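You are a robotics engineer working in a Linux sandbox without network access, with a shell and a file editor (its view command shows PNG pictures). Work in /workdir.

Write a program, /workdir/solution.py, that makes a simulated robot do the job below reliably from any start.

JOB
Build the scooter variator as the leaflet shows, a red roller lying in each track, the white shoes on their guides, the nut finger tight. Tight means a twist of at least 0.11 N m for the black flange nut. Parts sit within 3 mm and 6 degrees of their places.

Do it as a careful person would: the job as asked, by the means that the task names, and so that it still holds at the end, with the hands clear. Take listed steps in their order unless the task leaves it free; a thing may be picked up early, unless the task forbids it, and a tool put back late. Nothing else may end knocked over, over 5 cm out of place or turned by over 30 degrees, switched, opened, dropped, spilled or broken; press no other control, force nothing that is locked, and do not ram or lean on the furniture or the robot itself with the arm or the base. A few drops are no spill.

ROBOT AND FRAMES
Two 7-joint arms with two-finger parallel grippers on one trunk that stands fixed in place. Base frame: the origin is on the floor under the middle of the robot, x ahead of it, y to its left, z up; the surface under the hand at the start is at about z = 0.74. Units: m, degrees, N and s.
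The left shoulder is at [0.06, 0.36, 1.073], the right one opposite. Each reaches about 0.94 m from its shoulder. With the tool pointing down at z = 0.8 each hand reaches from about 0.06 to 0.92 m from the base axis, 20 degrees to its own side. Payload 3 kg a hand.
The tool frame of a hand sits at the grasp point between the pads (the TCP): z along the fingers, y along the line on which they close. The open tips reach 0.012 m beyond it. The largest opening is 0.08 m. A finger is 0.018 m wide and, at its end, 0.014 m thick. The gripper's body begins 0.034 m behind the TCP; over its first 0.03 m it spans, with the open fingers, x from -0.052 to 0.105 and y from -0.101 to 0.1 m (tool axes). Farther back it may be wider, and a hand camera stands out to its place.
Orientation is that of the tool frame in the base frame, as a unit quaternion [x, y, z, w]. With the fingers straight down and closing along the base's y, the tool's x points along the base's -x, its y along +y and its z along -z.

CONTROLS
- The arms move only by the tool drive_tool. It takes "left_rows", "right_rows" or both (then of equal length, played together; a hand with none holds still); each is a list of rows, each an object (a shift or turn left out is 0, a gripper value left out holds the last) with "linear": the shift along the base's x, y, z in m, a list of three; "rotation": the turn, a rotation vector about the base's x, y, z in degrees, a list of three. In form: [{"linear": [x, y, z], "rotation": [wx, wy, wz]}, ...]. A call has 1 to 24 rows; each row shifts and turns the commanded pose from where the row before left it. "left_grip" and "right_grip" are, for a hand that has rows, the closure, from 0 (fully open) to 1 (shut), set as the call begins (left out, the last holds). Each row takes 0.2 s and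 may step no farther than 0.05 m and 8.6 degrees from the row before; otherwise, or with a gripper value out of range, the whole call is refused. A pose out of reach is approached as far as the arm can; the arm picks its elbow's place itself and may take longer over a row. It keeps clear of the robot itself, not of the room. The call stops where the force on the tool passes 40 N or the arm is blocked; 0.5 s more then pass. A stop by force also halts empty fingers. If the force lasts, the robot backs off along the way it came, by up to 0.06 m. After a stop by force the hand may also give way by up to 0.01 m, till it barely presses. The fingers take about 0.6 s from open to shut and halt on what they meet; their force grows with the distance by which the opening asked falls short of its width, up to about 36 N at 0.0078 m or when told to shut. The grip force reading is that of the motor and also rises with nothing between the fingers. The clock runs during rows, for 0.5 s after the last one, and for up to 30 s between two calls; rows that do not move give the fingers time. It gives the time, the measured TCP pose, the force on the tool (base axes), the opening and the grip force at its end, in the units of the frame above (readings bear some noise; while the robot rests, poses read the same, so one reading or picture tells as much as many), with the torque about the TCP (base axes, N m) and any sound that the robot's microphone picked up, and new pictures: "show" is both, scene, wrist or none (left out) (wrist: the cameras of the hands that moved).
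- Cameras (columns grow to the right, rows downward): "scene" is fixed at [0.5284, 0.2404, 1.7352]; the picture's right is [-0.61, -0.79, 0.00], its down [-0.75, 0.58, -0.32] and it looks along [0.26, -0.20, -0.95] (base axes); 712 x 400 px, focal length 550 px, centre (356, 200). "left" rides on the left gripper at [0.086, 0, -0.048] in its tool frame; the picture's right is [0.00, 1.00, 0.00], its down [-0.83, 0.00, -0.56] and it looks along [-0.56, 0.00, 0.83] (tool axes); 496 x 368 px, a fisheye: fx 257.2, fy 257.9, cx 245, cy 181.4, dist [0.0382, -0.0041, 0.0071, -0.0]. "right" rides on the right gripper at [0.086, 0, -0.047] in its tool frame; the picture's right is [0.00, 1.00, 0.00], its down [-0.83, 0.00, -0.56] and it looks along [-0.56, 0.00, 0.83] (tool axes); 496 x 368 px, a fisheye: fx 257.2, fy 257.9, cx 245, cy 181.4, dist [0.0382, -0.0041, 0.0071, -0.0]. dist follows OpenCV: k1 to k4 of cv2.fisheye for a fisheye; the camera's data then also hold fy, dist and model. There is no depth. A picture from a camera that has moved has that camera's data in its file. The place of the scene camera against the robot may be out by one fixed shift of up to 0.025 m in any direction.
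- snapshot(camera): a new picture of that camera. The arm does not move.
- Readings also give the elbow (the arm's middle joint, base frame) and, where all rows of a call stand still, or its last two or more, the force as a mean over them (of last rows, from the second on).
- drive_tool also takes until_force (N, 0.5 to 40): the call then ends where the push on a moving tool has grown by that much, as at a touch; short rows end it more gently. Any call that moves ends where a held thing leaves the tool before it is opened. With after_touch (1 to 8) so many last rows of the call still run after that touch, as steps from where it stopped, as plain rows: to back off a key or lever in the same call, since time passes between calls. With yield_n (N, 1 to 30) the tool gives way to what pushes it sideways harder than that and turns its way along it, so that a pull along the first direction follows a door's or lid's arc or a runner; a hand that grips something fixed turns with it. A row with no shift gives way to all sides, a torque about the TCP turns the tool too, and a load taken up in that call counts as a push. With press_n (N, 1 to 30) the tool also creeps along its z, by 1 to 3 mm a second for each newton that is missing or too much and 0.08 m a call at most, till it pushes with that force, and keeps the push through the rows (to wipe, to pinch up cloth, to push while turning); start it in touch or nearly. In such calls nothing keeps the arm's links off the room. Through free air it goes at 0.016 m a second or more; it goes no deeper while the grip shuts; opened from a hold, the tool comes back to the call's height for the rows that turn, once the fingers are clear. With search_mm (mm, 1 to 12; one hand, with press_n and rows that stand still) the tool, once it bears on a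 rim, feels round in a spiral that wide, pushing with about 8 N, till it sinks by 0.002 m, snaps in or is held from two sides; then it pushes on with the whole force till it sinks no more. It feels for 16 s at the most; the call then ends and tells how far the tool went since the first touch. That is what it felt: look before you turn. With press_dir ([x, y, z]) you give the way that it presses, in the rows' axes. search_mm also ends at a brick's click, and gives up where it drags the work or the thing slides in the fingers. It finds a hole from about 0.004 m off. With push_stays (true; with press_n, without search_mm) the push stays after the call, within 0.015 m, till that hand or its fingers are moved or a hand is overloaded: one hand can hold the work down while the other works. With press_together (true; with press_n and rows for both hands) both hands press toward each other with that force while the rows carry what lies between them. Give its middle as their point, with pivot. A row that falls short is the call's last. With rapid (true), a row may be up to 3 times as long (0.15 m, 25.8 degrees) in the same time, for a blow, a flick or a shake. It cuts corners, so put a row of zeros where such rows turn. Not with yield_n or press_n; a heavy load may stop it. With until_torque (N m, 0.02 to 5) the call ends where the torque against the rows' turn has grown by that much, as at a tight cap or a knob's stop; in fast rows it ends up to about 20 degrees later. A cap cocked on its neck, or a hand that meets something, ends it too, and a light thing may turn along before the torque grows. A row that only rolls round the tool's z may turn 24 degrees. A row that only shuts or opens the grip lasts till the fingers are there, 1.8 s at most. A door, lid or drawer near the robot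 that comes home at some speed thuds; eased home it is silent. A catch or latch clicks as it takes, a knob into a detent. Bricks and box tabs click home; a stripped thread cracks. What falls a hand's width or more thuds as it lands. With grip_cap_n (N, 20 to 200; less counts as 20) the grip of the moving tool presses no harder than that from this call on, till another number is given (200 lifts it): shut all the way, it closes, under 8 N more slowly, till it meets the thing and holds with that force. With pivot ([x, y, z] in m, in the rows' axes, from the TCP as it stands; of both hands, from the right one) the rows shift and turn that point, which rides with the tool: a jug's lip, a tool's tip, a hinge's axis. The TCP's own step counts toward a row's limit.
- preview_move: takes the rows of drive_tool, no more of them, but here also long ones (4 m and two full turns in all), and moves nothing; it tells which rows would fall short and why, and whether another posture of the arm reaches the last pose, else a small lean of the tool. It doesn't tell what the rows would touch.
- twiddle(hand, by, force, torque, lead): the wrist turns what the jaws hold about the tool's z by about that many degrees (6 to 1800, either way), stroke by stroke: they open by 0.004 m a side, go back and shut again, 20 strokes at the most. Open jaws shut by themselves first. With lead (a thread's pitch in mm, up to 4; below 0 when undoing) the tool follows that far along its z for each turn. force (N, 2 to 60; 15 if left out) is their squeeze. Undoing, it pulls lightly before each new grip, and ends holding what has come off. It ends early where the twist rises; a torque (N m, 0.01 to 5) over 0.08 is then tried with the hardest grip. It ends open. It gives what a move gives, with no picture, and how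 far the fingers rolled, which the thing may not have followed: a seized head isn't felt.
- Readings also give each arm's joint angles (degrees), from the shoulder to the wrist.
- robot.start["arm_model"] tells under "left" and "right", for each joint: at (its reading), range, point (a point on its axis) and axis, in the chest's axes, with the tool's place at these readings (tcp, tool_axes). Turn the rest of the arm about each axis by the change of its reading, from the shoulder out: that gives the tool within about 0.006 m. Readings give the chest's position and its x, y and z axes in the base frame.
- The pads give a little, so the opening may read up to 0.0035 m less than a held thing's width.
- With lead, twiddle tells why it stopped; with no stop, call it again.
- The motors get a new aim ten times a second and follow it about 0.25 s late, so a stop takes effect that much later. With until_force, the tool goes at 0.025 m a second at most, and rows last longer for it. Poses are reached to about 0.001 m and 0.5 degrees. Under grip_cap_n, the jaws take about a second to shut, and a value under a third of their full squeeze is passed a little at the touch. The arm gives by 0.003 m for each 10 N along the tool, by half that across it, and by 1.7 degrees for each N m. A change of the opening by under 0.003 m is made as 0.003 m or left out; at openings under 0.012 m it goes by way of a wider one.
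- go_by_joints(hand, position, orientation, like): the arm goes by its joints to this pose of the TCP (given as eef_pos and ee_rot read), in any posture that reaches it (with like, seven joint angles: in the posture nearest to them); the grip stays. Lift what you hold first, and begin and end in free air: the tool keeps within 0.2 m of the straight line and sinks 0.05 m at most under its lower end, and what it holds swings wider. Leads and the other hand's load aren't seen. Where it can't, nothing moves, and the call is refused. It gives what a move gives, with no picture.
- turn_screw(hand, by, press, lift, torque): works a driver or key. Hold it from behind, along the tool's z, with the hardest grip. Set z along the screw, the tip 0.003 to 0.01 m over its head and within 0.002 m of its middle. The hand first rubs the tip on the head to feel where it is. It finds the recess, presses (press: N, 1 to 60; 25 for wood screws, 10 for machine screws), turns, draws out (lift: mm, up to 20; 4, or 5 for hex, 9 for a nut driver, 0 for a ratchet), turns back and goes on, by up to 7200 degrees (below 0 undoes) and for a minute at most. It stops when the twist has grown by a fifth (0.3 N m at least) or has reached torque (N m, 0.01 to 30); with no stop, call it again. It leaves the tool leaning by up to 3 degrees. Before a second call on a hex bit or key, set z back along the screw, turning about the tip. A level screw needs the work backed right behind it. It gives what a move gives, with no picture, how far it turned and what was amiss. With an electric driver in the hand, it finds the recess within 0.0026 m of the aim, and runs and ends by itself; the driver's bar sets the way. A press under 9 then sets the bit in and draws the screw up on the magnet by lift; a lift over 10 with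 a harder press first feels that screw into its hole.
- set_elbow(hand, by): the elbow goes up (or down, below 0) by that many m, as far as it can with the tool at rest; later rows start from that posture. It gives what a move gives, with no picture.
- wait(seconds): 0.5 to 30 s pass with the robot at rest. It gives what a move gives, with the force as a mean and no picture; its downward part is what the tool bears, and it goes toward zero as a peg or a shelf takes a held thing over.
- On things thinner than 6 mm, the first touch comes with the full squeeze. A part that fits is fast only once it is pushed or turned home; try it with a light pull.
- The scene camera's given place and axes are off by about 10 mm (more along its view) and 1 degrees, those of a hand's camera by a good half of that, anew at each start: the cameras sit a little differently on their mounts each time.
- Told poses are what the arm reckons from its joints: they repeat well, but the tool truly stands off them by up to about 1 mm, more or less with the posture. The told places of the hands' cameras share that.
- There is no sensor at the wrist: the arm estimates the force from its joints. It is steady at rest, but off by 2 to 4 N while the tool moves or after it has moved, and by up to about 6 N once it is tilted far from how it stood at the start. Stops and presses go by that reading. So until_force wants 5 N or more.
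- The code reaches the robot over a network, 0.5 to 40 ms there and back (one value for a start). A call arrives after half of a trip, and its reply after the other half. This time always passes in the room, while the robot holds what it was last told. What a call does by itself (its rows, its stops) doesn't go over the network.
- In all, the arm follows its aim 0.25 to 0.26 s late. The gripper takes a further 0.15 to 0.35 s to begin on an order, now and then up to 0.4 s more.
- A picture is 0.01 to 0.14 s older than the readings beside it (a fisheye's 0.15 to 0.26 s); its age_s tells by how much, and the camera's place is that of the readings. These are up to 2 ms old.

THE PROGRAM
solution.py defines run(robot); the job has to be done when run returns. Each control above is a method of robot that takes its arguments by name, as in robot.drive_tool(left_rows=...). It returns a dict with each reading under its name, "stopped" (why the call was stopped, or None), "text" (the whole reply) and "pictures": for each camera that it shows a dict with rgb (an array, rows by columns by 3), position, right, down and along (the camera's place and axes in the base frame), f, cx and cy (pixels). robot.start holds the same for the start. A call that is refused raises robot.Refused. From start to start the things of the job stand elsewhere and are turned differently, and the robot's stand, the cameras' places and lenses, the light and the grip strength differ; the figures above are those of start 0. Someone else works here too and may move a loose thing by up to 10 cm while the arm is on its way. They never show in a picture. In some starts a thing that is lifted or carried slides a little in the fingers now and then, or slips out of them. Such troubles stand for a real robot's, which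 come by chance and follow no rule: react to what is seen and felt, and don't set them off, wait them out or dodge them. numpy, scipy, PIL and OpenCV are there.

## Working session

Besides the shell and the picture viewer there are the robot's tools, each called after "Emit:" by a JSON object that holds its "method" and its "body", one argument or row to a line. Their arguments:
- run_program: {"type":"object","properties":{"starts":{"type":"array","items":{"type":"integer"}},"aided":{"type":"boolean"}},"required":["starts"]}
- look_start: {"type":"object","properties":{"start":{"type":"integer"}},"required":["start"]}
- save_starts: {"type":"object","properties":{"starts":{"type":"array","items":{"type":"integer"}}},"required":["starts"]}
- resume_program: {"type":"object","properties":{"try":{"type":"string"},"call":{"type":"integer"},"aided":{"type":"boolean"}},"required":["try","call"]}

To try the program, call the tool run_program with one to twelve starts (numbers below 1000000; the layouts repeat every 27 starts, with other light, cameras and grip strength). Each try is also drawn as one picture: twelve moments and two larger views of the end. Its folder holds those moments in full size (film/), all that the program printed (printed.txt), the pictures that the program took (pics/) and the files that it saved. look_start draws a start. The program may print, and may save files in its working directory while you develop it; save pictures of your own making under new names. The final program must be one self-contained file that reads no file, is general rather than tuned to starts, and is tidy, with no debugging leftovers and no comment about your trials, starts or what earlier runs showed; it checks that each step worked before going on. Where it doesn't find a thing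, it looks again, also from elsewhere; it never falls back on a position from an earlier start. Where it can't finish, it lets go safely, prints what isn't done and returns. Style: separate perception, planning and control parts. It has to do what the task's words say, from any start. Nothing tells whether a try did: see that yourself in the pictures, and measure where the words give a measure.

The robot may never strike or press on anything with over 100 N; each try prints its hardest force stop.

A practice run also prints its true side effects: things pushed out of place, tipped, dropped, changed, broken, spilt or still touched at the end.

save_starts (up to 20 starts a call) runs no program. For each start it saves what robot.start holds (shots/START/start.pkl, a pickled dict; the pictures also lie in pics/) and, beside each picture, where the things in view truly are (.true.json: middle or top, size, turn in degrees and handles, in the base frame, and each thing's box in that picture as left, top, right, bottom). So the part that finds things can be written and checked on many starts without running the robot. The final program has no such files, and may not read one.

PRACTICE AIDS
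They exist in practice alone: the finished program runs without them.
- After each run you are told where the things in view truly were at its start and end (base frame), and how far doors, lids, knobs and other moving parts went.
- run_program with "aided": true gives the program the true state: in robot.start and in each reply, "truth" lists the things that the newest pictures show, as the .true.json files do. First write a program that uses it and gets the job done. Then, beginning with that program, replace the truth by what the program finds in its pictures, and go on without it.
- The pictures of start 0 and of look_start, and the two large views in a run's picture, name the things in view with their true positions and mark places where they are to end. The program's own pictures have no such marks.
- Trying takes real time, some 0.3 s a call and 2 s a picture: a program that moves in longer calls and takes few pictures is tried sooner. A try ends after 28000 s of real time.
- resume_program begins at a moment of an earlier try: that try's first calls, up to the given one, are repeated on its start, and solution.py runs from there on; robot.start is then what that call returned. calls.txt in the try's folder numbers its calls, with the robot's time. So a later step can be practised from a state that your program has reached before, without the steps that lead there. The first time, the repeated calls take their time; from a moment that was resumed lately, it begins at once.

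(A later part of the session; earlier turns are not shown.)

```bash
cd /workdir && cat src/d_parts.py
```

```text
# ======================================================================================
# Perception: loose parts
# ======================================================================================

FAIR_MATCH, SURE_MATCH, CLEAR_MATCH, PLAIN_MATCH = 0.42, 0.55, 0.62, 0.72
TINTS = ("none", "hand", "wood", "blue", "gold", "red", "grey")
LEANING = -1


def chroma(image):
    """Logarithms of red and of blue over green, which hardly change with the light."""
    logs = np.log(cv2.GaussianBlur(image, (0, 0), 0.8) + 8)
    return logs[..., [0, 2]] - logs[..., [1]]


def wood_chroma(shots, fixture):
    """The bench's colour as this camera shows it, taken from a ring round the fixture."""
    ring = apply(fixture, [radius * heading(yaw) for radius in (105, 115, 125) for yaw in range(0, 360, 4)])
    samples = []
    for shot in shots:
        columns, rows = np.rint(shot.pixels(ring[shot.sees(ring)])).astype(int).T
        samples.append(chroma(shot.image)[rows, columns])
    samples = np.vstack(samples)
    return np.median(samples[samples[:, 0] - samples[:, 1] > 0.25], 0)


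@functools.lru_cache(maxsize=4)
def tints(shot):
    """Masks of the colour classes in a shot."""
    red, blue = np.moveaxis(chroma(shot.image) - shot.wood, -1, 0)
    return {"red": red > 0.3, "gold": (red + 0.3 * blue < -0.08) & (blue < 0.03) | (blue < -0.22) & (red < 0.15),
            "grey": (blue > 0.16) & (red < 0.02) & (red > -0.5) & ~is_blue(shot.image),
            "wood": (np.abs(red + 0.3 * blue) < 0.06) & (np.abs(blue) < 0.15)}


def silhouette(shot, points, grow=0):
    """Mask of the convex outline of these points."""
    mask = np.zeros(shot.rgb.shape[:2], np.uint8)
    hull = cv2.convexHull(np.rint(np.clip(shot.pixels(points), -2000, 2000)).astype(np.int32))
    cv2.fillConvexPoly(mask, hull, 1)
    if grow:
        cv2.polylines(mask, [hull], True, 1, 2 * grow)
    return mask > 0


def solids(bodies):
    """(corner points, colour class) of all that makes up these posed shapes, lowest first."""
    found = [(apply(frame, points), tint) for shape, frame in bodies for points, tint in shape.solids]
    return sorted(found, key=lambda solid: (solid[1] == "hand", solid[0][:, 2].max()))


@functools.lru_cache(maxsize=4)
def foreseen(shot):
    """For each colour class, the mask of where known things show it."""
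    labels = np.zeros(shot.rgb.shape[:2], int)
    for points, tint in solids(shot.blockers):
        if shot.inside(shot.pixels(points), -40).any():
            labels[silhouette(shot, points, 2)] = TINTS.index(tint)
    return {tint: labels == k for k, tint in enumerate(TINTS)}


def changes(shot, before, distance=160):
    """Mask of where a shot differs from an earlier one from about the same place, in more than its shading."""
    new, old = (np.log(cv2.GaussianBlur(picture.image, (0, 0), 0.8) + 15) for picture in (shot, before))
    rays = shot.rays(np.indices(new.shape[1::-1]).T)
    source = before.pixels(apply(shot.camera, distance * rays)).astype(np.float32)
    old = cv2.remap(old, source[..., 0], source[..., 1], cv2.INTER_LINEAR, borderMode=cv2.BORDER_REPLICATE)
    shading = cv2.medianBlur(np.clip(128 + 100 * (new - old).mean(-1), 0, 255).astype(np.uint8), 121)
    new -= (shading[..., None] - 128.0) / 100
    beyond = np.maximum(new - cv2.dilate(old, np.ones((3, 3))), cv2.erode(old, np.ones((3, 3))) - new).max(-1)
    mask = cv2.morphologyEx((beyond > 0.12).astype(np.uint8), cv2.MORPH_CLOSE, np.ones((5, 5)))
    return cv2.morphologyEx(mask, cv2.MORPH_OPEN, np.ones((4, 4))) > 0


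def patches(mask):
    """(middle pixel, mask) of each patch in a mask, largest first."""
    count, labels, stats, centres = cv2.connectedComponentsWithStats(
        cv2.morphologyEx(mask.astype(np.uint8), cv2.MORPH_OPEN, np.ones((2, 2))))
    for label in sorted(range(1, count), key=lambda label: -stats[label, cv2.CC_STAT_AREA]):
        if stats[label, cv2.CC_STAT_AREA] >= 15:
            yield centres[label], labels == label


def triangulate(shots, pixel, mask, heights):
    """The point at a pixel of the first shot, at the height at which the second shows a patch of a mask there."""
    places = np.array([shots[0].on_plane(pixel, height * UP) for height in heights])
    misses = [np.linalg.norm(shots[1].pixels(places) - middle, axis=1) / patch.sum() ** 0.5 for middle, patch in patches(mask)]
    return places[np.min(misses + [np.full(len(places), 1.0)], 0).argmin()]


class Part:
    """A part at rest: its pose, which of its kind's rests that is (or LEANING), and how well it was seen.
    A stray is one that has fallen on or against the fixture."""

    def __init__(self, kind, frame, rest=0, score=1.0, stray=False):
        self.kind, self.pose, self.rest, self.score, self.stray = kind, frame, rest, score, stray

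    @property
    def middle(self):
        return apply(self.pose, self.kind.middle)

    @property
    def points(self):
        return apply(self.pose, self.kind.shape.points)

    @property
    def anchor(self):
        """The point at which its colour shows. A standing sleeve mirrors the bench but for its top."""
        return self.middle + (21 * UP if self.kind is SLEEVE and self.rest == 0 else 0)


def showing(shot, part):
    """(rows, columns) of pixels in which a part would show, and what share of it that is."""
    rows, columns = np.nonzero(silhouette(shot, part.points))
    rows, columns = rows[::1 + len(rows) // 600], columns[::1 + len(rows) // 600]
    toward = (shot.camera[:3, 3] - part.middle) / np.linalg.norm(shot.camera[:3, 3] - part.middle)
    front = part.middle + 0.6 * np.max((part.points - part.middle) @ toward) * toward
    seen = shot.sees(shot.on_plane(np.c_[columns, rows], front, toward), part.kind.shape)
    return (rows[seen], columns[seen]), seen.sum() / max(len(seen), 40)


def colour_fits(shot, part):
    """Whether the picture has the part's colour where it would show."""
    masks, (pixels, share) = tints(shot), showing(shot, part)
    if share < 0.5:
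        return False
    around = masks["wood"] & ~silhouette(shot, part.points) & foreseen(shot)["none"]
    close = around & silhouette(shot, part.points, 12)
    if around.any():
        red, _, blue = (shot.image[pixels] / np.median(shot.image[close if close.sum() > 30 else around], 0)).T
        if part.kind is SHOE and np.percentile(blue, 90) < 1.7:
            return False
        if part.kind is NUT and np.any(np.percentile(red, (15, 85)) > (0.6, 1.15)):
            return False
    if part.kind is PLATE:
        return np.mean(~masks["wood"][pixels]) > 0.6 and np.mean(masks["gold"][pixels]) > 0.2
    return np.mean(masks[part.kind.tint][pixels]) > (0.08 if part.kind is SLEEVE else 0.3)


def stands_free(shot, part):
    """Whether bare wood shows round the part, so that it is no piece of something unknown and larger."""
    ring = silhouette(shot, part.points, 6) & ~silhouette(shot, part.points, 2) & foreseen(shot)["none"]
    return np.sum(tints(shot)["wood"] & ring) >= 0.55 * ring.sum() - 10


def agreement(shots, shape, frame, span=0):
    return np.mean([shot.match(shape, frame, span)[0] or 0.0 for shot in shots])


def settle(shots, part):
    """The part refitted to the shots, as it lies: free to slide and turn on its level, or to lean."""
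    shots, shape, frame = [shot.for_kind(part.kind) for shot in shots], part.kind.shape, part.pose
    if part.rest != LEANING:
        freedom = [4, 4, 0.2, FIXED, FIXED, 6 if part.kind.rests[part.rest][1] else FIXED]
    elif len(shots) == 1:
        freedom = [4, 4, 1, 6, 6, 6]
    else:
        freedom, ray = [4, 4, 4, 6, 6, 6], shots[-1].camera[:3, 3] - part.middle
        frame = max((shifted(frame, step * ray / ray[2]) for step in np.arange(-14, 15, 2)),
                    key=lambda frame: agreement(shots[:1], shape, frame, 1))
    frame = refine(shots, shape, frame, pose(apply(frame, part.kind.middle)), freedom)
    if part.kind is PLATE and part.rest == LEANING:
        frame = max((frame @ pose(rotation=spin(yaw)) for yaw in range(0, 120, 3)), key=lambda f: agreement(shots, shape, f))
        frame = refine(shots, shape, frame, pose(apply(frame, part.kind.middle)), freedom, (6, 4, 3, 2, 1.5))
    return Part(part.kind, frame, part.rest, agreement(shots, shape, frame, int(len(shots) > 2)))


def attitudes(kind, rest):
    """Poses of a part that lies this way on a level through the origin, or leans with its middle there."""
    if rest == LEANING:
        angles, step, skip = (range(4, 75, 10), 15, 14) if kind is PLATE else ((12, 24, 38), 60, 2)
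        leans = [pose(rotation=turn(angle * heading(yaw))) for angle in angles for yaw in range(0, 360, step)]
        frames = [lean @ frame for k in range(len(kind.rests)) for frame in attitudes(kind, k)[::skip] for lean in leans]
        return [shifted(frame, -apply(frame, kind.middle)) for frame in frames]
    frame, symmetry = kind.rests[rest]
    return [pose(rotation=spin(yaw)) @ frame for yaw in np.arange(0, symmetry or 1, min(12, 200 / kind.radius))]


def readings(shots, pixel, kind, rest, level):
    """The parts of this kind, lying this way on a level, that would explain the last shot round a pixel."""
    shot, guesses = shots[-1], []
    for frame in attitudes(kind, rest):
        anchor = Part(kind, frame, rest).anchor
        guesses.append(shifted(frame, shot.on_plane(pixel, anchor + level * UP) - anchor))
    span = int(shot.sharpness(guesses[0][:3, 3]) * (20 if kind is PLATE or kind is SLEEVE and rest else 11)) + 2
    frames = [frame for score, frame in scan(shot.for_kind(kind), kind.shape, guesses, span, kind.middle) if score > 0.25]
    if len(shots) > 2:
        frames = sorted(frames[:40], key=lambda frame: -agreement(shots, kind.shape, frame, 4))
    for frame in frames[:8 if rest == LEANING else 3]:
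        part = settle(shots, Part(kind, frame, rest))
        if part.score > FAIR_MATCH and colour_fits(shot, part):
            part.score -= 0.15 * (kind.tint == "grey" and not stands_free(shot, part))
            yield part


def in_hand(shot, kind, expected, lifted):
    """The pose of a held part in the tool frame, and how well it fits.

    One picture hardly tells depth. Before the part is lifted its height is known, which tells how far
    it sits toward the camera; afterwards, what changes is put down to sliding along the fingers."""
    shots = [shot.for_kind(kind)]
    axes, start = shot.hand @ pose((0, 0, 7)), shot.hand @ expected
    score = functools.partial(agreement, shots, kind.shape)

    def best_of(slides, freedom):
        tried = [axes @ pose((x, 0, z), turn((0, swivel, 0))) @ invert(axes) @ start for x, z, swivel in slides]
        fits = [refine(shots, kind.shape, frame, axes, freedom) for frame in sorted(tried, key=score)[-3:]]
        return max(fits, key=lambda frame: score(frame) - 0.01 * np.linalg.norm(frame[:3, 3] - start[:3, 3]))

    if not lifted:
        best = best_of(lattice(np.arange(-3, 3.1, 0.5), [0], [0]), [0.8, 0.25, 0.1, 0.3, 0.5, 0.7])
    else:
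        best = refine(shots, kind.shape, start, axes, [0.15, 0.25, 0.15, 0.3, 0.3, 0.7])
        if score(best) < PLAIN_MATCH:
            slid = best_of(lattice((-2, 0, 2), np.arange(-4, 10.1, 0.5), range(-24, 25, 4)), [0.3, 0.25, 2, 0.4, 3, 0.7])
            best = slid if score(slid) > score(best) + 0.1 else best
    return invert(shot.hand) @ best, score(best)


def on_shaft(shots, fixture):
    """The nut as far as it has come down the shaft. It takes a slanting shot to tell that."""
    tried = [fixture @ pose((0, 0, z), spin(yaw)) for z in np.arange(67, SHAFT_TOP + 2) for yaw in range(0, 60, 6)]
    frame = max(tried, key=lambda frame: agreement(shots, NUT.shape, frame, 1))
    frame = refine(shots, NUT.shape, frame, frame, [0.2, 0.2, 1.5, FIXED, FIXED, 5])
    return Part(NUT, frame, score=min(agreement([shot], NUT.shape, frame) for shot in shots))


def red_overlap(shot, part):
    """How well the red in a shot fills a roller's outline without spilling over it; None if it is hidden."""
    pixels, share = showing(shot, part)
    red, outline = tints(shot)["red"], silhouette(shot, part.points, 3)
    spill = red & silhouette(shot, part.points, 9) & ~outline & ~foreseen(shot)["red"]
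    return np.mean(red[pixels]) - 4 * spill.sum() / outline.sum() if share > 0.6 else None


def hub_is_filled(shot, sleeve):
    """Whether a shot from above shows the sleeve's bright top, where an empty hub has a dark gap."""
    def brightness(radius, z):
        ring = apply(sleeve.pose, [radius * heading(yaw) + z * UP for yaw in range(0, 360, 5)])
        columns, rows = np.rint(shot.pixels(ring)).astype(int).T
        return np.median(shot.image[rows, columns].mean(-1))

    return brightness(10, 20.6) > 0.7 * brightness(15, 12.1)


def on_seat(shots, kind, frame):
    """The part that should be at this pose, refitted to the shots; the first is the steepest."""
    part = Part(kind, refine([shot.for_kind(kind) for shot in shots], kind.shape, frame, pose(apply(frame, kind.middle)),
                             [0.6, 0.6, 0.6, 0.7, 0.7, 2]))
    scores = [red_overlap(shot, part) if kind is ROLLER else shot.match(kind.shape, part.pose)[0] for shot in shots]
    part.score = np.mean([score for score in scores if score is not None] or [0.0])
    part.score *= kind is not SLEEVE or hub_is_filled(shots[0], part)
    return part


def rack_under(shot, pixel, level):
    """The pose of the rack on which the roller at this pixel lies, or None."""
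    spot = shot.on_plane(pixel, (level + RACK_TOP + 9) * UP) - (RACK_TOP + 9) * UP
    tried = [pose(spot + along * heading(yaw), spin(yaw)) for yaw in range(0, 180, 3) for along in range(-60, 61, 15)]
    fits = [refine([shot], RACK, frame, frame, [3, 3, FIXED, FIXED, FIXED, 2])
            for _, frame in scan(shot, RACK, tried, int(11 * shot.sharpness(spot)), RACK_TOP * UP)[:4]]
    best = max(fits, key=lambda frame: agreement([shot], RACK, frame), default=None)
    return best if fits and agreement([shot], RACK, best) > 0.3 else None


# ======================================================================================
# Perception: the bench
# ======================================================================================


class Bench:
    """What is known of the bench: the fixture, the racks, the bare wood, the loose parts and the filled
    seats. upset holds the kinds of which a part may have fallen or been knocked."""

    STEP, HALF, LEAN = 2.0, 540.0, 1.9

    def __init__(self, fixture, base):
        self.fixture, self.base, self.level = fixture, base, fixture[2, 3]
        self.shape = fixture_shape(bearing((invert(fixture) @ base)[:3, 0]))
        self.racks, self.parts, self.seated, self.upset = [], [], [], set()
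        ticks = np.arange(-self.HALF, self.HALF + self.STEP, self.STEP)
        self.cells = fixture[:3, 3] + np.stack([*np.meshgrid(ticks, ticks, indexing="ij"), np.zeros((len(ticks),) * 2)], -1)
        self.seen, self.wood = np.zeros((2, len(ticks), len(ticks)), bool)

    def cell(self, points):
        index = np.rint((np.asarray(points)[..., :2] - self.cells[0, 0, :2]) / self.STEP).astype(int)
        return tuple(np.moveaxis(np.clip(index, 0, len(self.cells) - 1), -1, 0))

    def distances(self, point):
        return np.hypot(self.cells[:, :1, 0] - point[0], self.cells[:1, :, 1] - point[1])

    def spread(self, values, by):
        """Per cell, the largest of the values within this distance."""
        size = 2 * round(by / self.STEP) + 1
        return cv2.dilate(values, cv2.getStructuringElement(cv2.MORPH_ELLIPSE if by < 16 else cv2.MORPH_RECT, (size, size)))

    def is_on_fixture(self, point, margin=0):
        return np.abs(apply(invert(self.base), point)[:2]).max() < BASE_HALF + margin

    def of_kind(self, kind):
        return [part for part in self.parts if part.kind is kind]

    def loose_kinds(self, tint):
        """The kinds of this colour of which not all parts are seated."""
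        return [kind for kind in KINDS if kind.tint == tint and sum(seat.kind is kind for seat in self.seated) < kind.count]

    def bodies(self):
        """(shape, pose) of all that stays in its place."""
        return ([(self.shape, self.fixture)] + [(RACK, frame) for frame in self.racks]
                + [(seat.kind.shape, self.fixture @ seat.pose) for seat in self.seated])

    def relief(self, bodies):
        """Per cell, the height of these posed shapes over the bench."""
        heights = np.zeros(self.wood.shape, np.float32)
        for points, _ in solids(bodies):
            corners = np.rint(16 * (points[:, 1::-1] - self.cells[0, 0, 1::-1]) / self.STEP).astype(np.int32)
            cv2.fillConvexPoly(heights, cv2.convexHull(corners), points[:, 2].max() - self.level, shift=4)
        return heights

    def top(self):
        """The cells of the bench top: those within the outline of all the wood seen."""
        mask = np.zeros(self.wood.shape, np.uint8)
        if self.wood.any():
            cv2.fillConvexPoly(mask, cv2.convexHull(cv2.findNonZero(self.wood.astype(np.uint8))), 1)
        return mask > 0

    def inland(self, radius):
        """Per cell, how far it lies within the bare wood; a hole that a part of this radius explains counts as wood."""
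        def distance_from(mask):
            return cv2.distanceTransform((~mask).astype(np.uint8), cv2.DIST_L2, 5) * self.STEP

        beyond = distance_from(self.wood | (self.relief(self.bodies()) > 0)) > radius + 16
        beyond[[0, -1]] = beyond[:, [0, -1]] = True
        return np.maximum(distance_from(beyond) - radius - 16, 0)

    def under(self, part):
        """The cells that a part hides, or may hide in a slanting view."""
        return self.top() & (self.distances(part.middle) < part.kind.radius + 20)

    def heights(self, without=None):
        """Per cell, the height over the bench of the known things, and that of the unknown ones.
        Whatever stands behind the bare wood is taken for a leaflet that leans back."""
        known = self.relief(self.bodies() + [(part.kind.shape, part.pose) for part in self.parts if part is not without])
        explained = (self.spread(known, 20) > 0) | (without is not None and self.under(without))
        foreign = (self.seen & self.top() & ~self.wood & ~explained).astype(np.uint8)
        foreign = cv2.morphologyEx(foreign, cv2.MORPH_OPEN, np.ones((11, 11)))
        back = np.where(self.wood | (known > 0), self.cells[..., 0], -np.inf).max(0)
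        back = np.where(back > self.fixture[0, 3] + BASE_HALF, back, np.inf)
        back = sliding_window_view(np.pad(back, 2, "edge"), 5).min(-1)
        behind = self.cells[..., 0] - back
        return known, np.where(behind > 0, 8 + self.LEAN * behind, 35.0 * foreign).astype(np.float32)

    def take(self, part):
        """Notes that a part has been lifted off."""
        self.parts.remove(part)
        self.wood |= self.under(part) & (self.cells[..., 0] < part.middle[0] + part.kind.radius)

    def add(self, part):
        """Notes a part, unless one that was seen better stands in its place."""
        rivals = [other for other in self.parts
                  if gap(other.middle, part.middle) < 0.6 * (other.kind.radius + part.kind.radius)]
        if all(part.score >= other.score for other in rivals):
            self.parts = [other for other in self.parts if other not in rivals] + [part]

    def supports(self, shot, pixel, height):
        """The levels on which something can lie that shows at this pixel, at a height over its support."""
        relief = self.relief(self.bodies())
        return [self.level + top for top in (0, RACK_TOP, BASE_TOP, WALL_TOP, RIM_TOP, PLATE_TOP) if np.any(
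            abs(relief[self.distances(shot.on_plane(pixel, (self.level + top + height) * UP)) < 8] - top) < 0.5)]

    def identify(self, shots, pixel, kinds, middles=()):
        """The part that best explains the last shot round a pixel, and agrees with the others; or None.
        Unless its kind has been upset, a part counts as tipped over only where that fits far better.
        middles are the heights at which the middle of a leaning part is to be tried, if known."""
        found, floor = [(FAIR_MATCH, None)], self.level + self.relief(self.bodies())

        def consider(kind, rest, doubt):
            height = Part(kind, attitudes(kind, max(rest, 0))[0], rest).anchor[2]
            levels = self.supports(shots[-1], pixel, height)
            for level in levels if rest != LEANING else middles or [level + min(height, 12) + 3 for level in levels]:
                found.extend((part.score - doubt + 0.02 * (level > self.level), part)
                             for part in readings(shots, pixel, kind, rest, level)
                             if np.mean(part.points[:, 2] < floor[self.cell(part.points)] - 3) < 0.12)

        def best():
            return max(found, key=lambda item: item[0])

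        for kind in kinds:
            consider(kind, 0, 0)
        for kind in kinds:
            for rest in range(1, len(kind.rests)) if best()[0] < PLAIN_MATCH or kind in self.upset else ():
                consider(kind, rest, 0.02 if kind in self.upset else 0.2)
        for kind in kinds:
            if best()[0] < CLEAR_MATCH and kind in self.upset and shots[-1].sharpness(shots[-1].on_plane(pixel, self.level * UP)) > 1:
                consider(kind, LEANING, 0.12)
        return best()[1]

    def find_racks(self, shot):
        for pixel, _ in patches(tints(shot)["red"]):
            place = shot.on_plane(pixel, (self.level + RACK_TOP + 9) * UP)
            if shot.sharpness(place) > 0.6 and self.inland(20)[self.cell(place)] > 10 and not self.relief(self.bodies())[self.cell(place)]:
                self.racks += [frame for frame in [rack_under(shot, pixel, self.level)] if frame is not None]

    def map_wood(self, shot):
        pixels = shot.pixels(self.cells)
        rays = self.cells - shot.camera[:3, 3]
        fresh = shot.inside(pixels, 3) & (-rays[..., 2] > 0.4 * np.linalg.norm(rays, axis=-1))
        columns, rows = np.rint(pixels[fresh]).astype(int).T
        bare, free = np.zeros_like(fresh), foreseen(shot)["none"] | foreseen(shot)["wood"]
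        bare[fresh] = (tints(shot)["wood"] & free)[rows, columns]
        fresh[fresh] = free[rows, columns]
        count, labels, stats, _ = cv2.connectedComponentsWithStats(
            cv2.morphologyEx(bare.astype(np.uint8), cv2.MORPH_OPEN, np.ones((6, 6))))
        self.wood |= (labels > 0) & (stats[labels, cv2.CC_STAT_AREA] > (90 / self.STEP) ** 2)
        self.seen |= fresh

    def observe(self, shot):
        """Takes in a shot: maps the wood, forgets the parts that are gone and looks for new ones."""
        self.map_wood(shot)
        hidden = foreseen(shot)["hand"].copy()
        for part in sorted(self.parts, key=lambda part: np.linalg.norm(part.middle - shot.camera[:3, 3])):
            outline = silhouette(shot, part.points)
            in_view = showing(shot, part)[1] > 0.9 and (outline & hidden).sum() < 0.1 * outline.sum()
            if in_view and shot.sharpness(part.middle) > 0.6 and not (part.stray or colour_fits(shot, part)):
                self.parts.remove(part)
            elif part.score > CLEAR_MATCH:
                hidden |= silhouette(shot, part.points, 3)
        for tint in ("gold", "red", "grey"):
            left = tints(shot)[tint] & ~hidden & (foreseen(shot)["none"] | foreseen(shot)["wood"])
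            hidden |= self._search(shot, left, self.loose_kinds(tint))

    def compare(self, shots, earlier, kind):
        """Notes the strays of this kind that have come since the earlier shots.
        The first shot is from above, the second from the side."""
        self.parts = [part for part in self.parts if not part.stray]
        known = self.parts + [Part(kind, self.fixture @ seat.pose) for seat in self.seated if seat.kind is kind]
        shots, masks = [shot.among(self.bodies()) for shot in shots], []
        for shot, before in zip(shots, earlier):
            explained = [foreseen(shot)["hand"], foreseen(shot)["none"] & tints(shot)["wood"]]
            explained += [silhouette(shot, part.points, 3) for part in known]
            masks.append((changes(shot, before) if kind.tint == "grey" else tints(shot)[kind.tint]) & ~np.any(explained, 0))
        for pixel, patch in patches(masks[0]):
            place = triangulate(shots, pixel, masks[1], self.level + np.arange(4, 100))
            if self.is_on_fixture(place, kind.radius) and patch.sum() > 0.3 * (kind.radius * shots[0].sharpness(place)) ** 2:
                masked = [shot.within(mask) for shot, mask in zip(shots, masks)]
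                part = self.identify(masked[::-1], pixel, [kind], [place[2] - 4, place[2] + 4])
                if part is not None:
                    part.stray = True
                    self.add(part)

    def _search(self, shot, left, kinds):
        """Notes the parts that the patches of a mask belong to; returns the mask of these parts."""
        taken, inland = np.zeros_like(left), self.inland(max([kind.radius for kind in kinds] + [0]))
        for pixel, patch in patches(left):
            place = shot.on_plane(pixel, (self.level + 10) * UP)
            area = np.sum(patch & ~taken) / shot.sharpness(place) ** 2
            likely = [kind for kind in kinds if 0.3 < area / kind.radius ** 2 < 10]
            if not likely or shot.sharpness(place) < 0.6 or inland[self.cell(place)] == 0:
                continue
            part = self.identify([shot], pixel, likely)
            if part and inland[self.cell(part.middle)] > 5 and not self.is_on_fixture(part.middle):
                self.add(part)
                taken |= silhouette(shot, part.points, 3)
                if np.sum(patch & taken) >= 15:
                    taken |= self._search(shot, patch & ~taken, kinds)
        return taken
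```

```bash
cd /workdir && cat src/e_plan.py
```

```text
# ======================================================================================
# Planning: reach, clearance, grasps and ways
# ======================================================================================

DOWN = np.diag([-1.0, 1.0, -1.0])
NEVER, UNSURE = np.inf, 60.0
LEAST_TILT, MOST_TILT, CAMERA_SLANT = -34, 52, 34


def tool(position, yaw, tilt=0, toward=0):
    """A tool pose: fingers down, turned by yaw, then tilted so that they point toward a heading."""
    return pose(position, turn(-tilt * heading(toward + 90)) @ spin(yaw) @ DOWN)


def backed(frame, distance):
    """The tool pose drawn back along its fingers."""
    return frame @ pose((0, 0, -distance))


def lowest_tip(frame):
    return frame[..., 2, 3] + FINGER_TIP * frame[..., 2, 2] - 9 * abs(frame[..., 2, 0])


def body_points():
    """Points on the palm, the box behind it, the camera on its mast and the wrist's housing."""
    across, narrow = np.linspace(-105, 105, 17), (-20, -7, 7, 20)
    return np.vstack([lattice((-23, -8, 8, 23), across, [-34]), lattice((-30, 30), across, [-60]),
                      lattice((-34, 34), across, [-95]), lattice((-52, -40), narrow, [-44]), lattice([-54], narrow, (-65, -88))]
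                     + [lattice([x], narrow, [z]) for x, z in ((45, -76), (60, -68), (76, -57), (86, -52), (95, -47), (106, -62))]
                     + [62 * heading(yaw) + z * UP for yaw in range(0, 360, 30) for z in (-108, -160)])


BODY = body_points()


@functools.lru_cache(maxsize=None)
def hand_points(opening):
    """Points all over the side of the hand that can meet something, in the tool frame."""
    sections = (9, 0, 14.5, FINGER_TIP), (9, 0, 14.5, -4), (10, 14, 24, -6), (12, 24, 31, -16)
    return np.vstack([BODY] + [lattice(np.linspace(-x, x, 5), side * (opening / 2 + np.linspace(inner, outer, 4)), [z])
                               for (x, inner, outer, z), side in itertools.product(sections, (-1, 1))])


class Reach:
    """What one arm can reach, and the way its tool takes between two poses. Takes stacks of poses too."""

    UPPER_ARM, FOREARM, KINK, WRIST, OFFSET = 326.6, 392.8, 12.1, 207.0, 88.0
    EASY, LIMIT = 696.0, 711.0

    def __init__(self, side, chest):
        self.side = side
        sign = 1 if side == "left" else -1
        self.shoulder = chest + (60, 360 * sign, 0)
        self.mid_roll = -45 * sign

    def wrist(self, frame):
        axis = frame[..., :3, 2]
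        back = frame[..., :3, 3] - self.WRIST * axis
        inward = np.cross(axis, np.cross(self.shoulder - back, axis))
        return back + self.OFFSET * inward / np.linalg.norm(inward, axis=-1, keepdims=True)

    def stretch(self, frame):
        return np.linalg.norm(self.wrist(frame) - self.shoulder, axis=-1)

    def backbend(self, frame):
        """How far the hand is bent up against the forearm, with the elbow up."""
        out, stretch = self.wrist(frame) - self.shoulder, self.stretch(frame)
        level = np.linalg.norm(out[..., :2], axis=-1)
        corner = (stretch ** 2 + self.FOREARM ** 2 - self.UPPER_ARM ** 2) / (2 * stretch * self.FOREARM)
        droop = np.arccos(np.clip(corner, -1, 1)) + np.radians(self.KINK) - np.arctan2(out[..., 2], level)
        ahead = (frame[..., :2, 2] * out[..., :2]).sum(-1) / level
        return np.degrees(np.arcsin(np.clip(ahead * np.sin(droop) + frame[..., 2, 2] * np.cos(droop), -1, 1)))

    def roll(self, frame):
        """The tool's yaw, lean aside, from the middle of the wrist's range."""
        x, z = frame[..., :3, 0], frame[..., :3, 2]
        level = x[..., :2] + x[..., 2:] * z[..., :2] / (1.001 - z[..., 2:])
        return wrap(bearing(-level) - bearing(frame[..., :3, 3] - self.shoulder) - self.mid_roll)

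    def yaw(self, frame):
        """The tool's yaw as the wrist would wind to it."""
        return bearing(frame[..., :3, 3] - self.shoulder) + self.mid_roll + self.roll(frame)

    def cost(self, frame):
        stretch, roll = self.stretch(frame), abs(self.roll(frame))
        cost = (np.maximum(0, stretch - self.EASY) / 6) ** 2 + (np.maximum(0, roll - 130) / 20) ** 2
        return np.where((stretch > self.LIMIT) | (roll > 154) | (self.backbend(frame) > 22), NEVER, cost)

    def way(self, start, end, stride=35, swing=8):
        """Poses from start (left out) to end, a row apart."""
        lean_a, lean_b = (turn_vector(turn_onto(-UP, frame[:3, 2])) for frame in (start, end))
        yaw_a, yaw_b, shift = self.yaw(start), self.yaw(end), end[:3, 3] - start[:3, 3]
        count = int(max(np.linalg.norm(shift) / stride, (abs(yaw_b - yaw_a) + np.linalg.norm(lean_b - lean_a)) / swing)) + 1
        return [pose(start[:3, 3] + shift * t, turn(lean_a + (lean_b - lean_a) * t) @ spin(yaw_a + (yaw_b - yaw_a) * t) @ DOWN)
                for t in np.arange(1, count) / count] + [end]


class Room:
    """The free space over the bench, leaving out the part that is being handled."""

    def __init__(self, bench, without=None):
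        self.bench = bench
        known, unknown = bench.heights(without)
        self.maps = bench.level + np.array([np.maximum(bench.spread(known, a), bench.spread(unknown, b))
                                            for a, b in ((0, 0), (7, 0), (7, 8), (14, 8))])
        self.tight, self.wide = self.maps[0], bench.spread(self.maps[0], 48)

    def headroom(self, frame, points, loose=False, allowance=0):
        """The least height of the hand's points over what lies under them, or near them if loose, with an
        allowance over the bare bench. The points on the hand's body are far apart, and each stands for a patch."""
        layer, points = (points[:, 2] < -30) + 2 * loose, apply(frame, points)
        under = self.maps[(layer, *self.bench.cell(points))]
        return np.min(points[..., 2] - under + allowance * (under < self.bench.level + 1), -1)

    def cost(self, reach, frames, points, so_far=0.0):
        """The cost so far plus that of each tool pose in a stack, for reach and clearance."""
        wrist = reach.wrist(frames)
        costs = np.where(wrist[:, 2] - 65 > self.wide[self.bench.cell(wrist)], so_far + reach.cost(frames), NEVER)
        left = costs < NEVER
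        costs[left] += np.where(self.headroom(frames[left], points) < 1.5, NEVER, 0)
        left = costs < NEVER
        costs[left] += 0.2 * np.clip(6 - self.headroom(frames[left], points, True), 0, 10)
        return costs

    def entry_cost(self, reach, frames, opening, so_far=0.0):
        """The same for open fingers that come up to each pose along their length."""
        costs = self.cost(reach, frames, hand_points(opening), so_far)
        for back in (12, 24, 60):
            left = costs < NEVER
            costs[left] = np.maximum(costs[left], self.cost(reach, backed(frames[left], back), hand_points(opening), so_far))
        return costs

    @staticmethod
    def eased(way, levels, plateau):
        """A stack of poses raised or lowered to these levels, with ramps between them."""
        levels[[0, -1]] = np.maximum(levels[[0, -1]], way[[0, -1], 2, 3])
        apart = np.abs(np.subtract.outer(np.arange(len(way)), np.arange(len(way))))
        return shifted(way, np.outer((levels - 16 * np.maximum(apart - plateau, 0)).max(1) - way[:, 2, 3], UP))

    def route(self, reach, start, end, points):
        """Poses for an empty hand to pass from start to end, clear of everything."""
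        way = np.array([start] + reach.way(start, end, 12, 5))
        levels = np.maximum(way[:, 2, 3] + 14 - self.headroom(way, points, True), min(start[2, 3], end[2, 3]))
        way = self.eased(way, levels, 3)
        return [*way[:-1:3], way[-1], end]

    def carriage(self, reach, start, end, points, load):
        """The same with a load in hand. Of the ways tried it is the one on which a fall would do least harm:
        low, over bare wood with no edge to send it rolling, and away from the bench's front and back."""
        found, uneven = [], (self.maps[2] > self.bench.level + 1) | ~self.bench.top()
        for via, share in itertools.product([start] + [shifted(start, 55 * heading(yaw)) for yaw in range(0, 360, 30)], (0.5, 1)):
            stops = start, via, pose(via[:3, 3] + share * (end[:3, 3] - via[:3, 3]), end[:3, :3]), end
            way = np.array([start] + [frame for a, b in zip(stops, stops[1:]) if not np.allclose(a, b)
                                      for frame in reach.way(a, b, 16, 7)])
            way = self.eased(way, way[:, 2, 3] + 12 - self.headroom(way, np.vstack([points, load]), True, 7), 1)
            passing = apply(way, load)
            harm = (passing[..., 2].min(1) - self.bench.level + 30 * uneven[self.bench.cell(passing)].any(1)
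                    + abs(way[:, 0, 3] - self.bench.fixture[0, 3]) / 4)
            found.append((np.sum(5 + harm + np.minimum(20 * reach.cost(way), 2000)), way))
        return [*min(found, key=lambda item: item[0])[1], end]


class Grasp:
    """A way to hold a part: the fingers close along a direction, on either side of a point.

    tips is the height of the finger tips over that point, offset the distance by which the point
    sits toward the camera, and tilt the turn that lifts the camera. cant lifts one finger and skew
    turns both about the vertical; the part gives way to these two as the fingers shut."""

    def __init__(self, part, closing, width, point, tips, tilt=0, offset=0, cant=0, skew=0):
        self.kind, self.part_pose, self.width = part.kind, part.pose, width
        self.tilt, self.offset, self.cant, self.skew = tilt, offset, cant, skew
        self.opening = width + 12 + round(abs(skew) / 4)
        self.awkwardness = abs(tilt) / 12 + abs(cant) / 4 + abs(skew) / 6 + 15 * abs(closing[2]) + max(0, tips) / 2
        across = np.cross(UP, closing) / np.hypot(*closing[:2])
        square = pose(rotation=np.c_[across, closing, np.cross(across, closing)] @ turn((0, tilt, 0)))
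        square[:3, 3] = point - apply(square, (offset, 0, 5))
        square[2, 3] += point[2] + tips - lowest_tip(square)
        self.held = invert(square) @ part.pose
        self.pose = pose(point, spin(skew) @ turn(cant * across)) @ pose(-point) @ square

    def is_square(self):
        """Whether nothing wider than meant comes between the fingers."""
        x, y, z = apply(self.held, self.kind.shape.points).T
        return not np.any((abs(x) < 9) & (z < FINGER_TIP) & (abs(y) > self.width / 2 + 1))

    def aim_at(self, part):
        """Follows the part to where it has been found to lie."""
        off = invert(part.pose) @ self.part_pose
        part_pose = part.pose @ self.kind.equal(bearing(off[:3, 0]), off[2, 2] < 0)
        self.pose, self.part_pose = part_pose @ invert(self.part_pose) @ self.pose, part_pose


def fitting_grasps(part):
    """The ways to hold a part, lying the usual way, that leave its lower portion free to go in."""
    directions, width, _ = part.kind.pinches[0]
    tips = {SLEEVE: 9, ROLLER: -2.5, PLATE: 2.5, SHOE: 0.5, NUT: -2}[part.kind]
    if part.kind is ROLLER:
        styles = [(0, offset, cant) for offset in (-4.5, 4.5) for cant in (0, 3, -3, 6, -6, 9, -9)]
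    else:
        styles = [(tilt,) for tilt in ((0,) if part.kind is NUT else (0, 6, -6, 12, -12, 18, -18))]
    return [Grasp(part, part.pose[:3, :3] @ direction, width, part.middle, tips, *style)
            for direction in directions for style in styles]


def moving_grasps(part, styles):
    """The ways to hold a part, however it lies, in these styles: (depth, tilt, offset, cant, skew).
    The finger tips go down by depth from its middle; on a round side they have to pass that."""
    if part.kind is PLATE and part.rest == LEANING:
        found = fitting_grasps(Part(PLATE, np.eye(4)))
        for grasp in found:
            grasp.aim_at(part)
        return found
    found, heights = [], part.points[:, 2]
    for directions, width, height in part.kind.pinches:
        point, is_round = apply(part.pose, height * UP), len(directions) > 6
        for closing, (depth, *style) in itertools.product(np.array(directions) @ part.pose[:3, :3].T, styles):
            tips = max(-depth, heights.min() + 2.8 + (width / 2 + 21) * abs(closing[2]) - point[2])
            if abs(closing[2]) < 0.55 and tips < (-2 if is_round else heights.max() - 4 - point[2]):
                if not (is_round and any(style[3:])):
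                    found.append(Grasp(part, closing, width, point, tips, *style))
    return [grasp for grasp in found if grasp.is_square()]


CARRYING = list(itertools.product([7], (0, 10, -10, 20, -20, 28, 36, 44), [0], [0], (0, 10, -10, 20, -20)))
CRAMPED = list(itertools.product((7, 3, -1, -4), (0, 16, -16, 32, -32), (0, 6, -6), (0, 12, -12), (0, 16, -16)))
TURNING = [(7, MOST_TILT, offset) for offset in (0, 4, 8)]


def releases(kind, held):
    """(cost, rest, tool pose) for each way to let go of a held part so that it comes to lie at the origin.
    Where there is no sure way, it is the least unsure one."""
    ways = []
    for rest, (frame, _) in enumerate(kind.rests):
        up, back = frame[2, :3], -held[2, :3]
        like = held @ kind.equal(bearing(back) - bearing(up), up[2] * back[2] < -1e-3)
        up = like[:3, :3] @ up
        tilt = np.clip(bearing((-up[2], up[0])), LEAST_TILT, MOST_TILT)
        cant = np.clip(np.degrees(up[1]), -4, 4)
        hand_up = turn((0, -tilt, 0)) @ turn((cant, 0, 0)) @ -UP
        lean = angle_between(up, hand_up)
        hand = pose(rotation=frame[:3, :3] @ like[:3, :3].T @ turn_onto(hand_up, up))
        hand[:3, 3] = apply(frame, kind.middle) - apply(hand @ like, kind.middle)
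        hand[2, 3] -= apply(hand @ like, kind.shape.points)[:, 2].min()
        drop = max(0, 2 - apply(hand, hand_points(30))[:, 2].min())
        sure = lean < (kind.basin if rest == 0 else min(kind.basin, 12)) and drop < kind.basin / 3
        ways.append(((4 * lean + 6 * drop) / kind.basin + UNSURE * (not sure), rest, shifted(hand, drop * UP)))
    return [way for way in ways if way[0] < UNSURE] or [min(ways, key=lambda way: way[0])]


class Seat:
    """A part's place in the variator, in the pulley's frame.

    narrows are the heights over the seat at which the part has to be lined up with something, floor
    the lowest level to which the finger tips may go. The part is lowered toward the height depth,
    and is in if it comes within slack of that. equals are the turns of the part, in its own frame,
    that leave it just as well seated."""

    TRACK_FINGERS = 23.0

    def __init__(self, kind, yaw=0):
        self.kind, self.yaw = kind, yaw
        position, rotation, self.narrows, self.floor, self.depth, self.slack = {
            SLEEVE: ((0, 0, 33), (0, 0, 0), (SHAFT_TOP - 12,), 47.0, -2.5, 6.0),
            ROLLER: ((26.0, 0, 38.0), (90, 0, 0), (20.0,), 46.3, 0.0, 1.3),
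            PLATE: ((0, 0, 54), (0, 0, 0), (SHAFT_TOP - 54, GUIDE_TOP - 55), 0.0, -2.5, 5.5),
            SHOE: ((40.1, 0, 50.3), (0, 0, 0), (GUIDE_TOP - 50.3,), 0.0, -3.5, 6.0),
            NUT: ((0, 0, 68.3), (0, 0, 0), (SHAFT_TOP - 68.3,), 0.0, 6.7, 4.5)}[kind]
        self.pose = pose(rotation=spin(yaw)) @ pose(position, turn(rotation))
        self.entry = self.narrows[0]
        self.equals = np.array([kind.equal(angle, flipped) for flipped in (False, True)[:1 + (kind is ROLLER)]
                                for angle in range(0, 360, kind.period or (3 if kind is ROLLER else 15))])

    def holds(self, frame):
        """Whether a part at this pose sits right."""
        off = invert(self.pose) @ frame
        twist = abs(wrap(bearing(off[:3, 0]), self.kind.period)) if self.kind in (PLATE, SHOE) else 0
        return (np.linalg.norm(apply(off, self.kind.middle) - self.kind.middle) < 2.2
                and max(angle_between(off[:3, 2], UP), twist) < 5)

    def tool_pose(self, fixture, equal, held, height=0):
        """The tool pose that holds the part at a height over the seat, as far as the fingers may go down.
        Over a track, the fingers keep between the shaft and the guides."""
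        frame = pose(height * UP) @ self.pose @ equal @ invert(held)
        frame[..., 2, 3] += np.maximum(0, self.floor - lowest_tip(frame))
        if self.kind is ROLLER:
            radius = (frame[..., :3, 3] + 9 * frame[..., :3, 2]) @ heading(self.yaw)
            frame = shifted(frame, np.multiply.outer(self.TRACK_FINGERS - radius, heading(self.yaw)))
        return fixture @ frame

    def cost(self, fixture, frames, held):
        """How ill each tool pose in a stack suits this seat."""
        local = invert(fixture @ pose(rotation=spin(self.yaw))) @ frames
        tilt, inward = np.degrees(np.arccos(np.clip(-local[:, 2, 2], -1, 1))), local[:, 0, 0] < 0
        if self.kind is ROLLER:
            radius = (local @ held)[:, 0, 3]
            return np.where((tilt < 10) & (radius > 25.7) & (radius < 33), tilt / 5 + 0.5 * inward, NEVER)
        if self.kind is SHOE:
            return 3.0 * inward
        askew = (tilt > 2) | (np.hypot(local[:, 0, 3], local[:, 1, 3]) > 2)
        return np.where(askew & (self.kind is NUT), NEVER, 0.5 * (1 + frames[:, 0, 0]))


class Planner:
    """Chooses viewpoints, grasps, and places to set a part down within the fitting hand's reach.
    It keeps away from the tool poses at which a grasp has come to nothing."""

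    def __init__(self, bench, fitter, helper):
        self.bench, self.fitter, self.helper = bench, fitter, helper
        self.letdowns = []

    def tries(self, part):
        return sum(gap(frame[:3, 3], part.middle) < 15 for frame in self.letdowns)

    def viewpoint(self, reach, here, mount, target, distance, slant=0, taken=()):
        """(cost, tool pose) from which the camera looks down on a target at about this slant,
        and from another side than in the shots already taken."""
        yaws, extras = np.array(list(itertools.product(range(0, 360, 20), (-12, 0, 12, 24)))).T
        frames = np.array([pose(rotation=spin(yaw) @ DOWN @ turn((0, CAMERA_SLANT - slant - extra, 0)))
                           for yaw, extra in zip(yaws, extras)])
        frames[:, :3, 3] = target - apply(frames @ mount, [(0, 0, distance)])[:, 0]
        frames[:, 2, 3] += np.maximum(0, 16 - Room(self.bench).headroom(frames, hand_points(80), True))
        costs = (reach.cost(frames) + abs(extras) / 8 + abs(reach.yaw(frames) - reach.yaw(here)) / 200
                 + np.linalg.norm(frames[:, :3, 3] - here[:3, 3], axis=1) / 400)
        for shot in taken:
            costs += 20 * np.maximum(0, (frames @ mount)[:, :3, 2] @ shot.camera[:3, 2] - 0.55)
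        return costs.min(), frames[costs.argmin()]

    def picks(self, reach, room, grasps):
        """(cost, grasp) for those of the grasps that this arm can make, best first."""
        found = []
        for opening in {grasp.opening for grasp in grasps}:
            alike = [grasp for grasp in grasps if grasp.opening == opening]
            frames = np.array([grasp.pose for grasp in alike])
            costs = room.entry_cost(reach, frames, opening)
            for frame in self.letdowns:
                off = invert(frame) @ frames
                costs += 6 * (np.linalg.norm(off[:, :3, 3], axis=1) < 12) * (np.trace(off, axis1=1, axis2=2) > 3.9)
            found += [(cost + grasp.awkwardness, grasp) for cost, grasp in zip(costs, alike) if cost < NEVER]
        return sorted(found, key=lambda item: item[0])

    def seating(self, room, seat, held):
        """(cost, equal): the best of the seat's equal turns for a part held this way."""
        frames = seat.tool_pose(self.bench.fixture, seat.equals, held)
        costs = room.cost(self.fitter, frames, BODY, seat.cost(self.bench.fixture, frames, held))
        return costs.min(), seat.equals[costs.argmin()]

    def fitting(self, part, seat):
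        """(cost, grasp) with which the fitting hand can take the part straight to its seat."""
        room, best = Room(self.bench, part), (NEVER, None)
        for cost, grasp in self.picks(self.fitter, room, fitting_grasps(part) if part.rest == 0 else []):
            if cost < best[0]:
                cost += self.seating(room, seat, grasp.held)[0]
            if cost < best[0]:
                best = cost, grasp
        return best

    def spots(self, room, part):
        """A stack of poses on free places within the fitting hand's reach, and their costs."""
        bench = self.bench
        bare = (bench.wood | bench.under(part)) & (room.tight < bench.level + 1)
        margin = cv2.distanceTransform(bare.astype(np.uint8), cv2.DIST_L2, 5) * bench.STEP - part.kind.radius
        found = [(gap(place, part.middle) / 80 + max(0, 45 - free) / 20, pose(place, spin(yaw)))
                 for place, free in zip(bench.cells[::8, ::8].reshape(-1, 3), margin[::8, ::8].ravel())
                 if free > 14 and self.fitter.stretch(tool(place + 15 * UP, 0)) < Reach.EASY for yaw in range(0, 360, 30)]
        return np.reshape([spot for _, spot in found], (-1, 4, 4)), np.array([cost for cost, _ in found])

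    def prospects(self, room, seat, rest, spots):
        """For each spot, the cost of the next step with a part that lies there this way:
        fitting it, or else turning it over."""
        kind = seat.kind
        part = Part(kind, kind.rests[rest][0], rest)
        if rest == 0:
            steps = [(grasp.awkwardness + self.seating(room, seat, grasp.held)[0], self.fitter, grasp)
                     for grasp in fitting_grasps(part)]
        else:
            steps = [(grasp.awkwardness + cost, reach, grasp) for grasp in moving_grasps(part, TURNING)
                     for cost, after, _ in releases(kind, grasp.held)
                     if cost < UNSURE and kind.quarter_turns(after) < kind.quarter_turns(rest)
                     for reach in (self.fitter, self.helper)]
        costs = [room.entry_cost(reach, spots @ grasp.pose, grasp.opening + 4, cost)
                 for cost, reach, grasp in sorted(steps, key=lambda step: round(step[0], 2))[:10]]
        return np.min(costs + [np.full(len(spots), NEVER)], 0)

    def landing(self, room, part, seat, holds):
        """(reach, grasp, tool pose, part): the best of these holds (cost, reach, grasp, held), where
        to let go with it, and how the part will then lie; or None."""
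        kind, best, prospects = part.kind, (NEVER, None), {}
        spots, spot_costs = self.spots(room, part)
        ways = [(cost + extra + 20 * kind.quarter_turns(rest), reach, grasp, held, rest, frame)
                for cost, reach, grasp, held in holds for extra, rest, frame in releases(kind, held)]
        for cost, reach, grasp, held, rest, frame in sorted(ways, key=lambda way: way[0]):
            if cost + 1.5 > best[0] or len(spots) == 0:
                break
            if rest not in prospects:
                prospects[rest] = spot_costs + self.prospects(room, seat, rest, spots)
            frames = spots @ frame
            costs = cost + prospects[rest] + abs(reach.yaw(frames) - reach.yaw(part.pose @ invert(held))) / 120
            costs = room.cost(reach, frames, hand_points(grasp.opening), np.where(costs < best[0], costs, NEVER))
            if costs.min() < best[0]:
                k = costs.argmin()
                best = costs[k], (reach, grasp, frames[k], Part(kind, spots[k] @ kind.rests[rest][0], rest))
        return best[1]

    def ferrying(self, part, seat):
        """The landing for a part that can't be fitted as it lies."""
        room = Room(self.bench, part)
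        for styles in (CARRYING + (TURNING if part.rest != 0 else []), CRAMPED):
            grasps, holds = moving_grasps(part, styles), {}
            for reach in (self.helper, self.fitter):
                for cost, grasp in self.picks(reach, room, grasps):
                    outcome = tuple(rest for _, rest, _ in releases(part.kind, grasp.held)) if grasp.tilt == MOST_TILT else ()
                    holds.setdefault((reach.side, grasp.tilt, grasp.offset, grasp.width, outcome), (cost, reach, grasp, grasp.held))
            plan = self.landing(room, part, seat, holds.values())
            if plan is not None:
                return plan
        return None

    def next_move(self, parts, seat):
        """(reach, part, grasp, landing) for the part that is best taken next, or None.
        Without a landing, the part goes straight to the seat."""
        def rank(option):
            cost, _, part = option
            in_the_way = gap(part.middle, self.bench.fixture[:3, 3]) < 60
            return not in_the_way, self.tries(part), part.score < SURE_MATCH, cost, part.rest != 0, -part.score

        for _, grasp, part in sorted([(*self.fitting(part, seat), part) for part in parts], key=rank):
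            if grasp is not None:
                return self.fitter, part, grasp, None
            plan = self.ferrying(part, seat)
            if plan is not None:
                return plan[0], part, plan[1], plan[2:]
        return None

    def on_flats(self, nut):
        """The grasp on the nut that leaves the wrist most room to turn it."""
        return min(fitting_grasps(nut), key=lambda grasp: abs(self.fitter.roll(grasp.pose) - 30))
```

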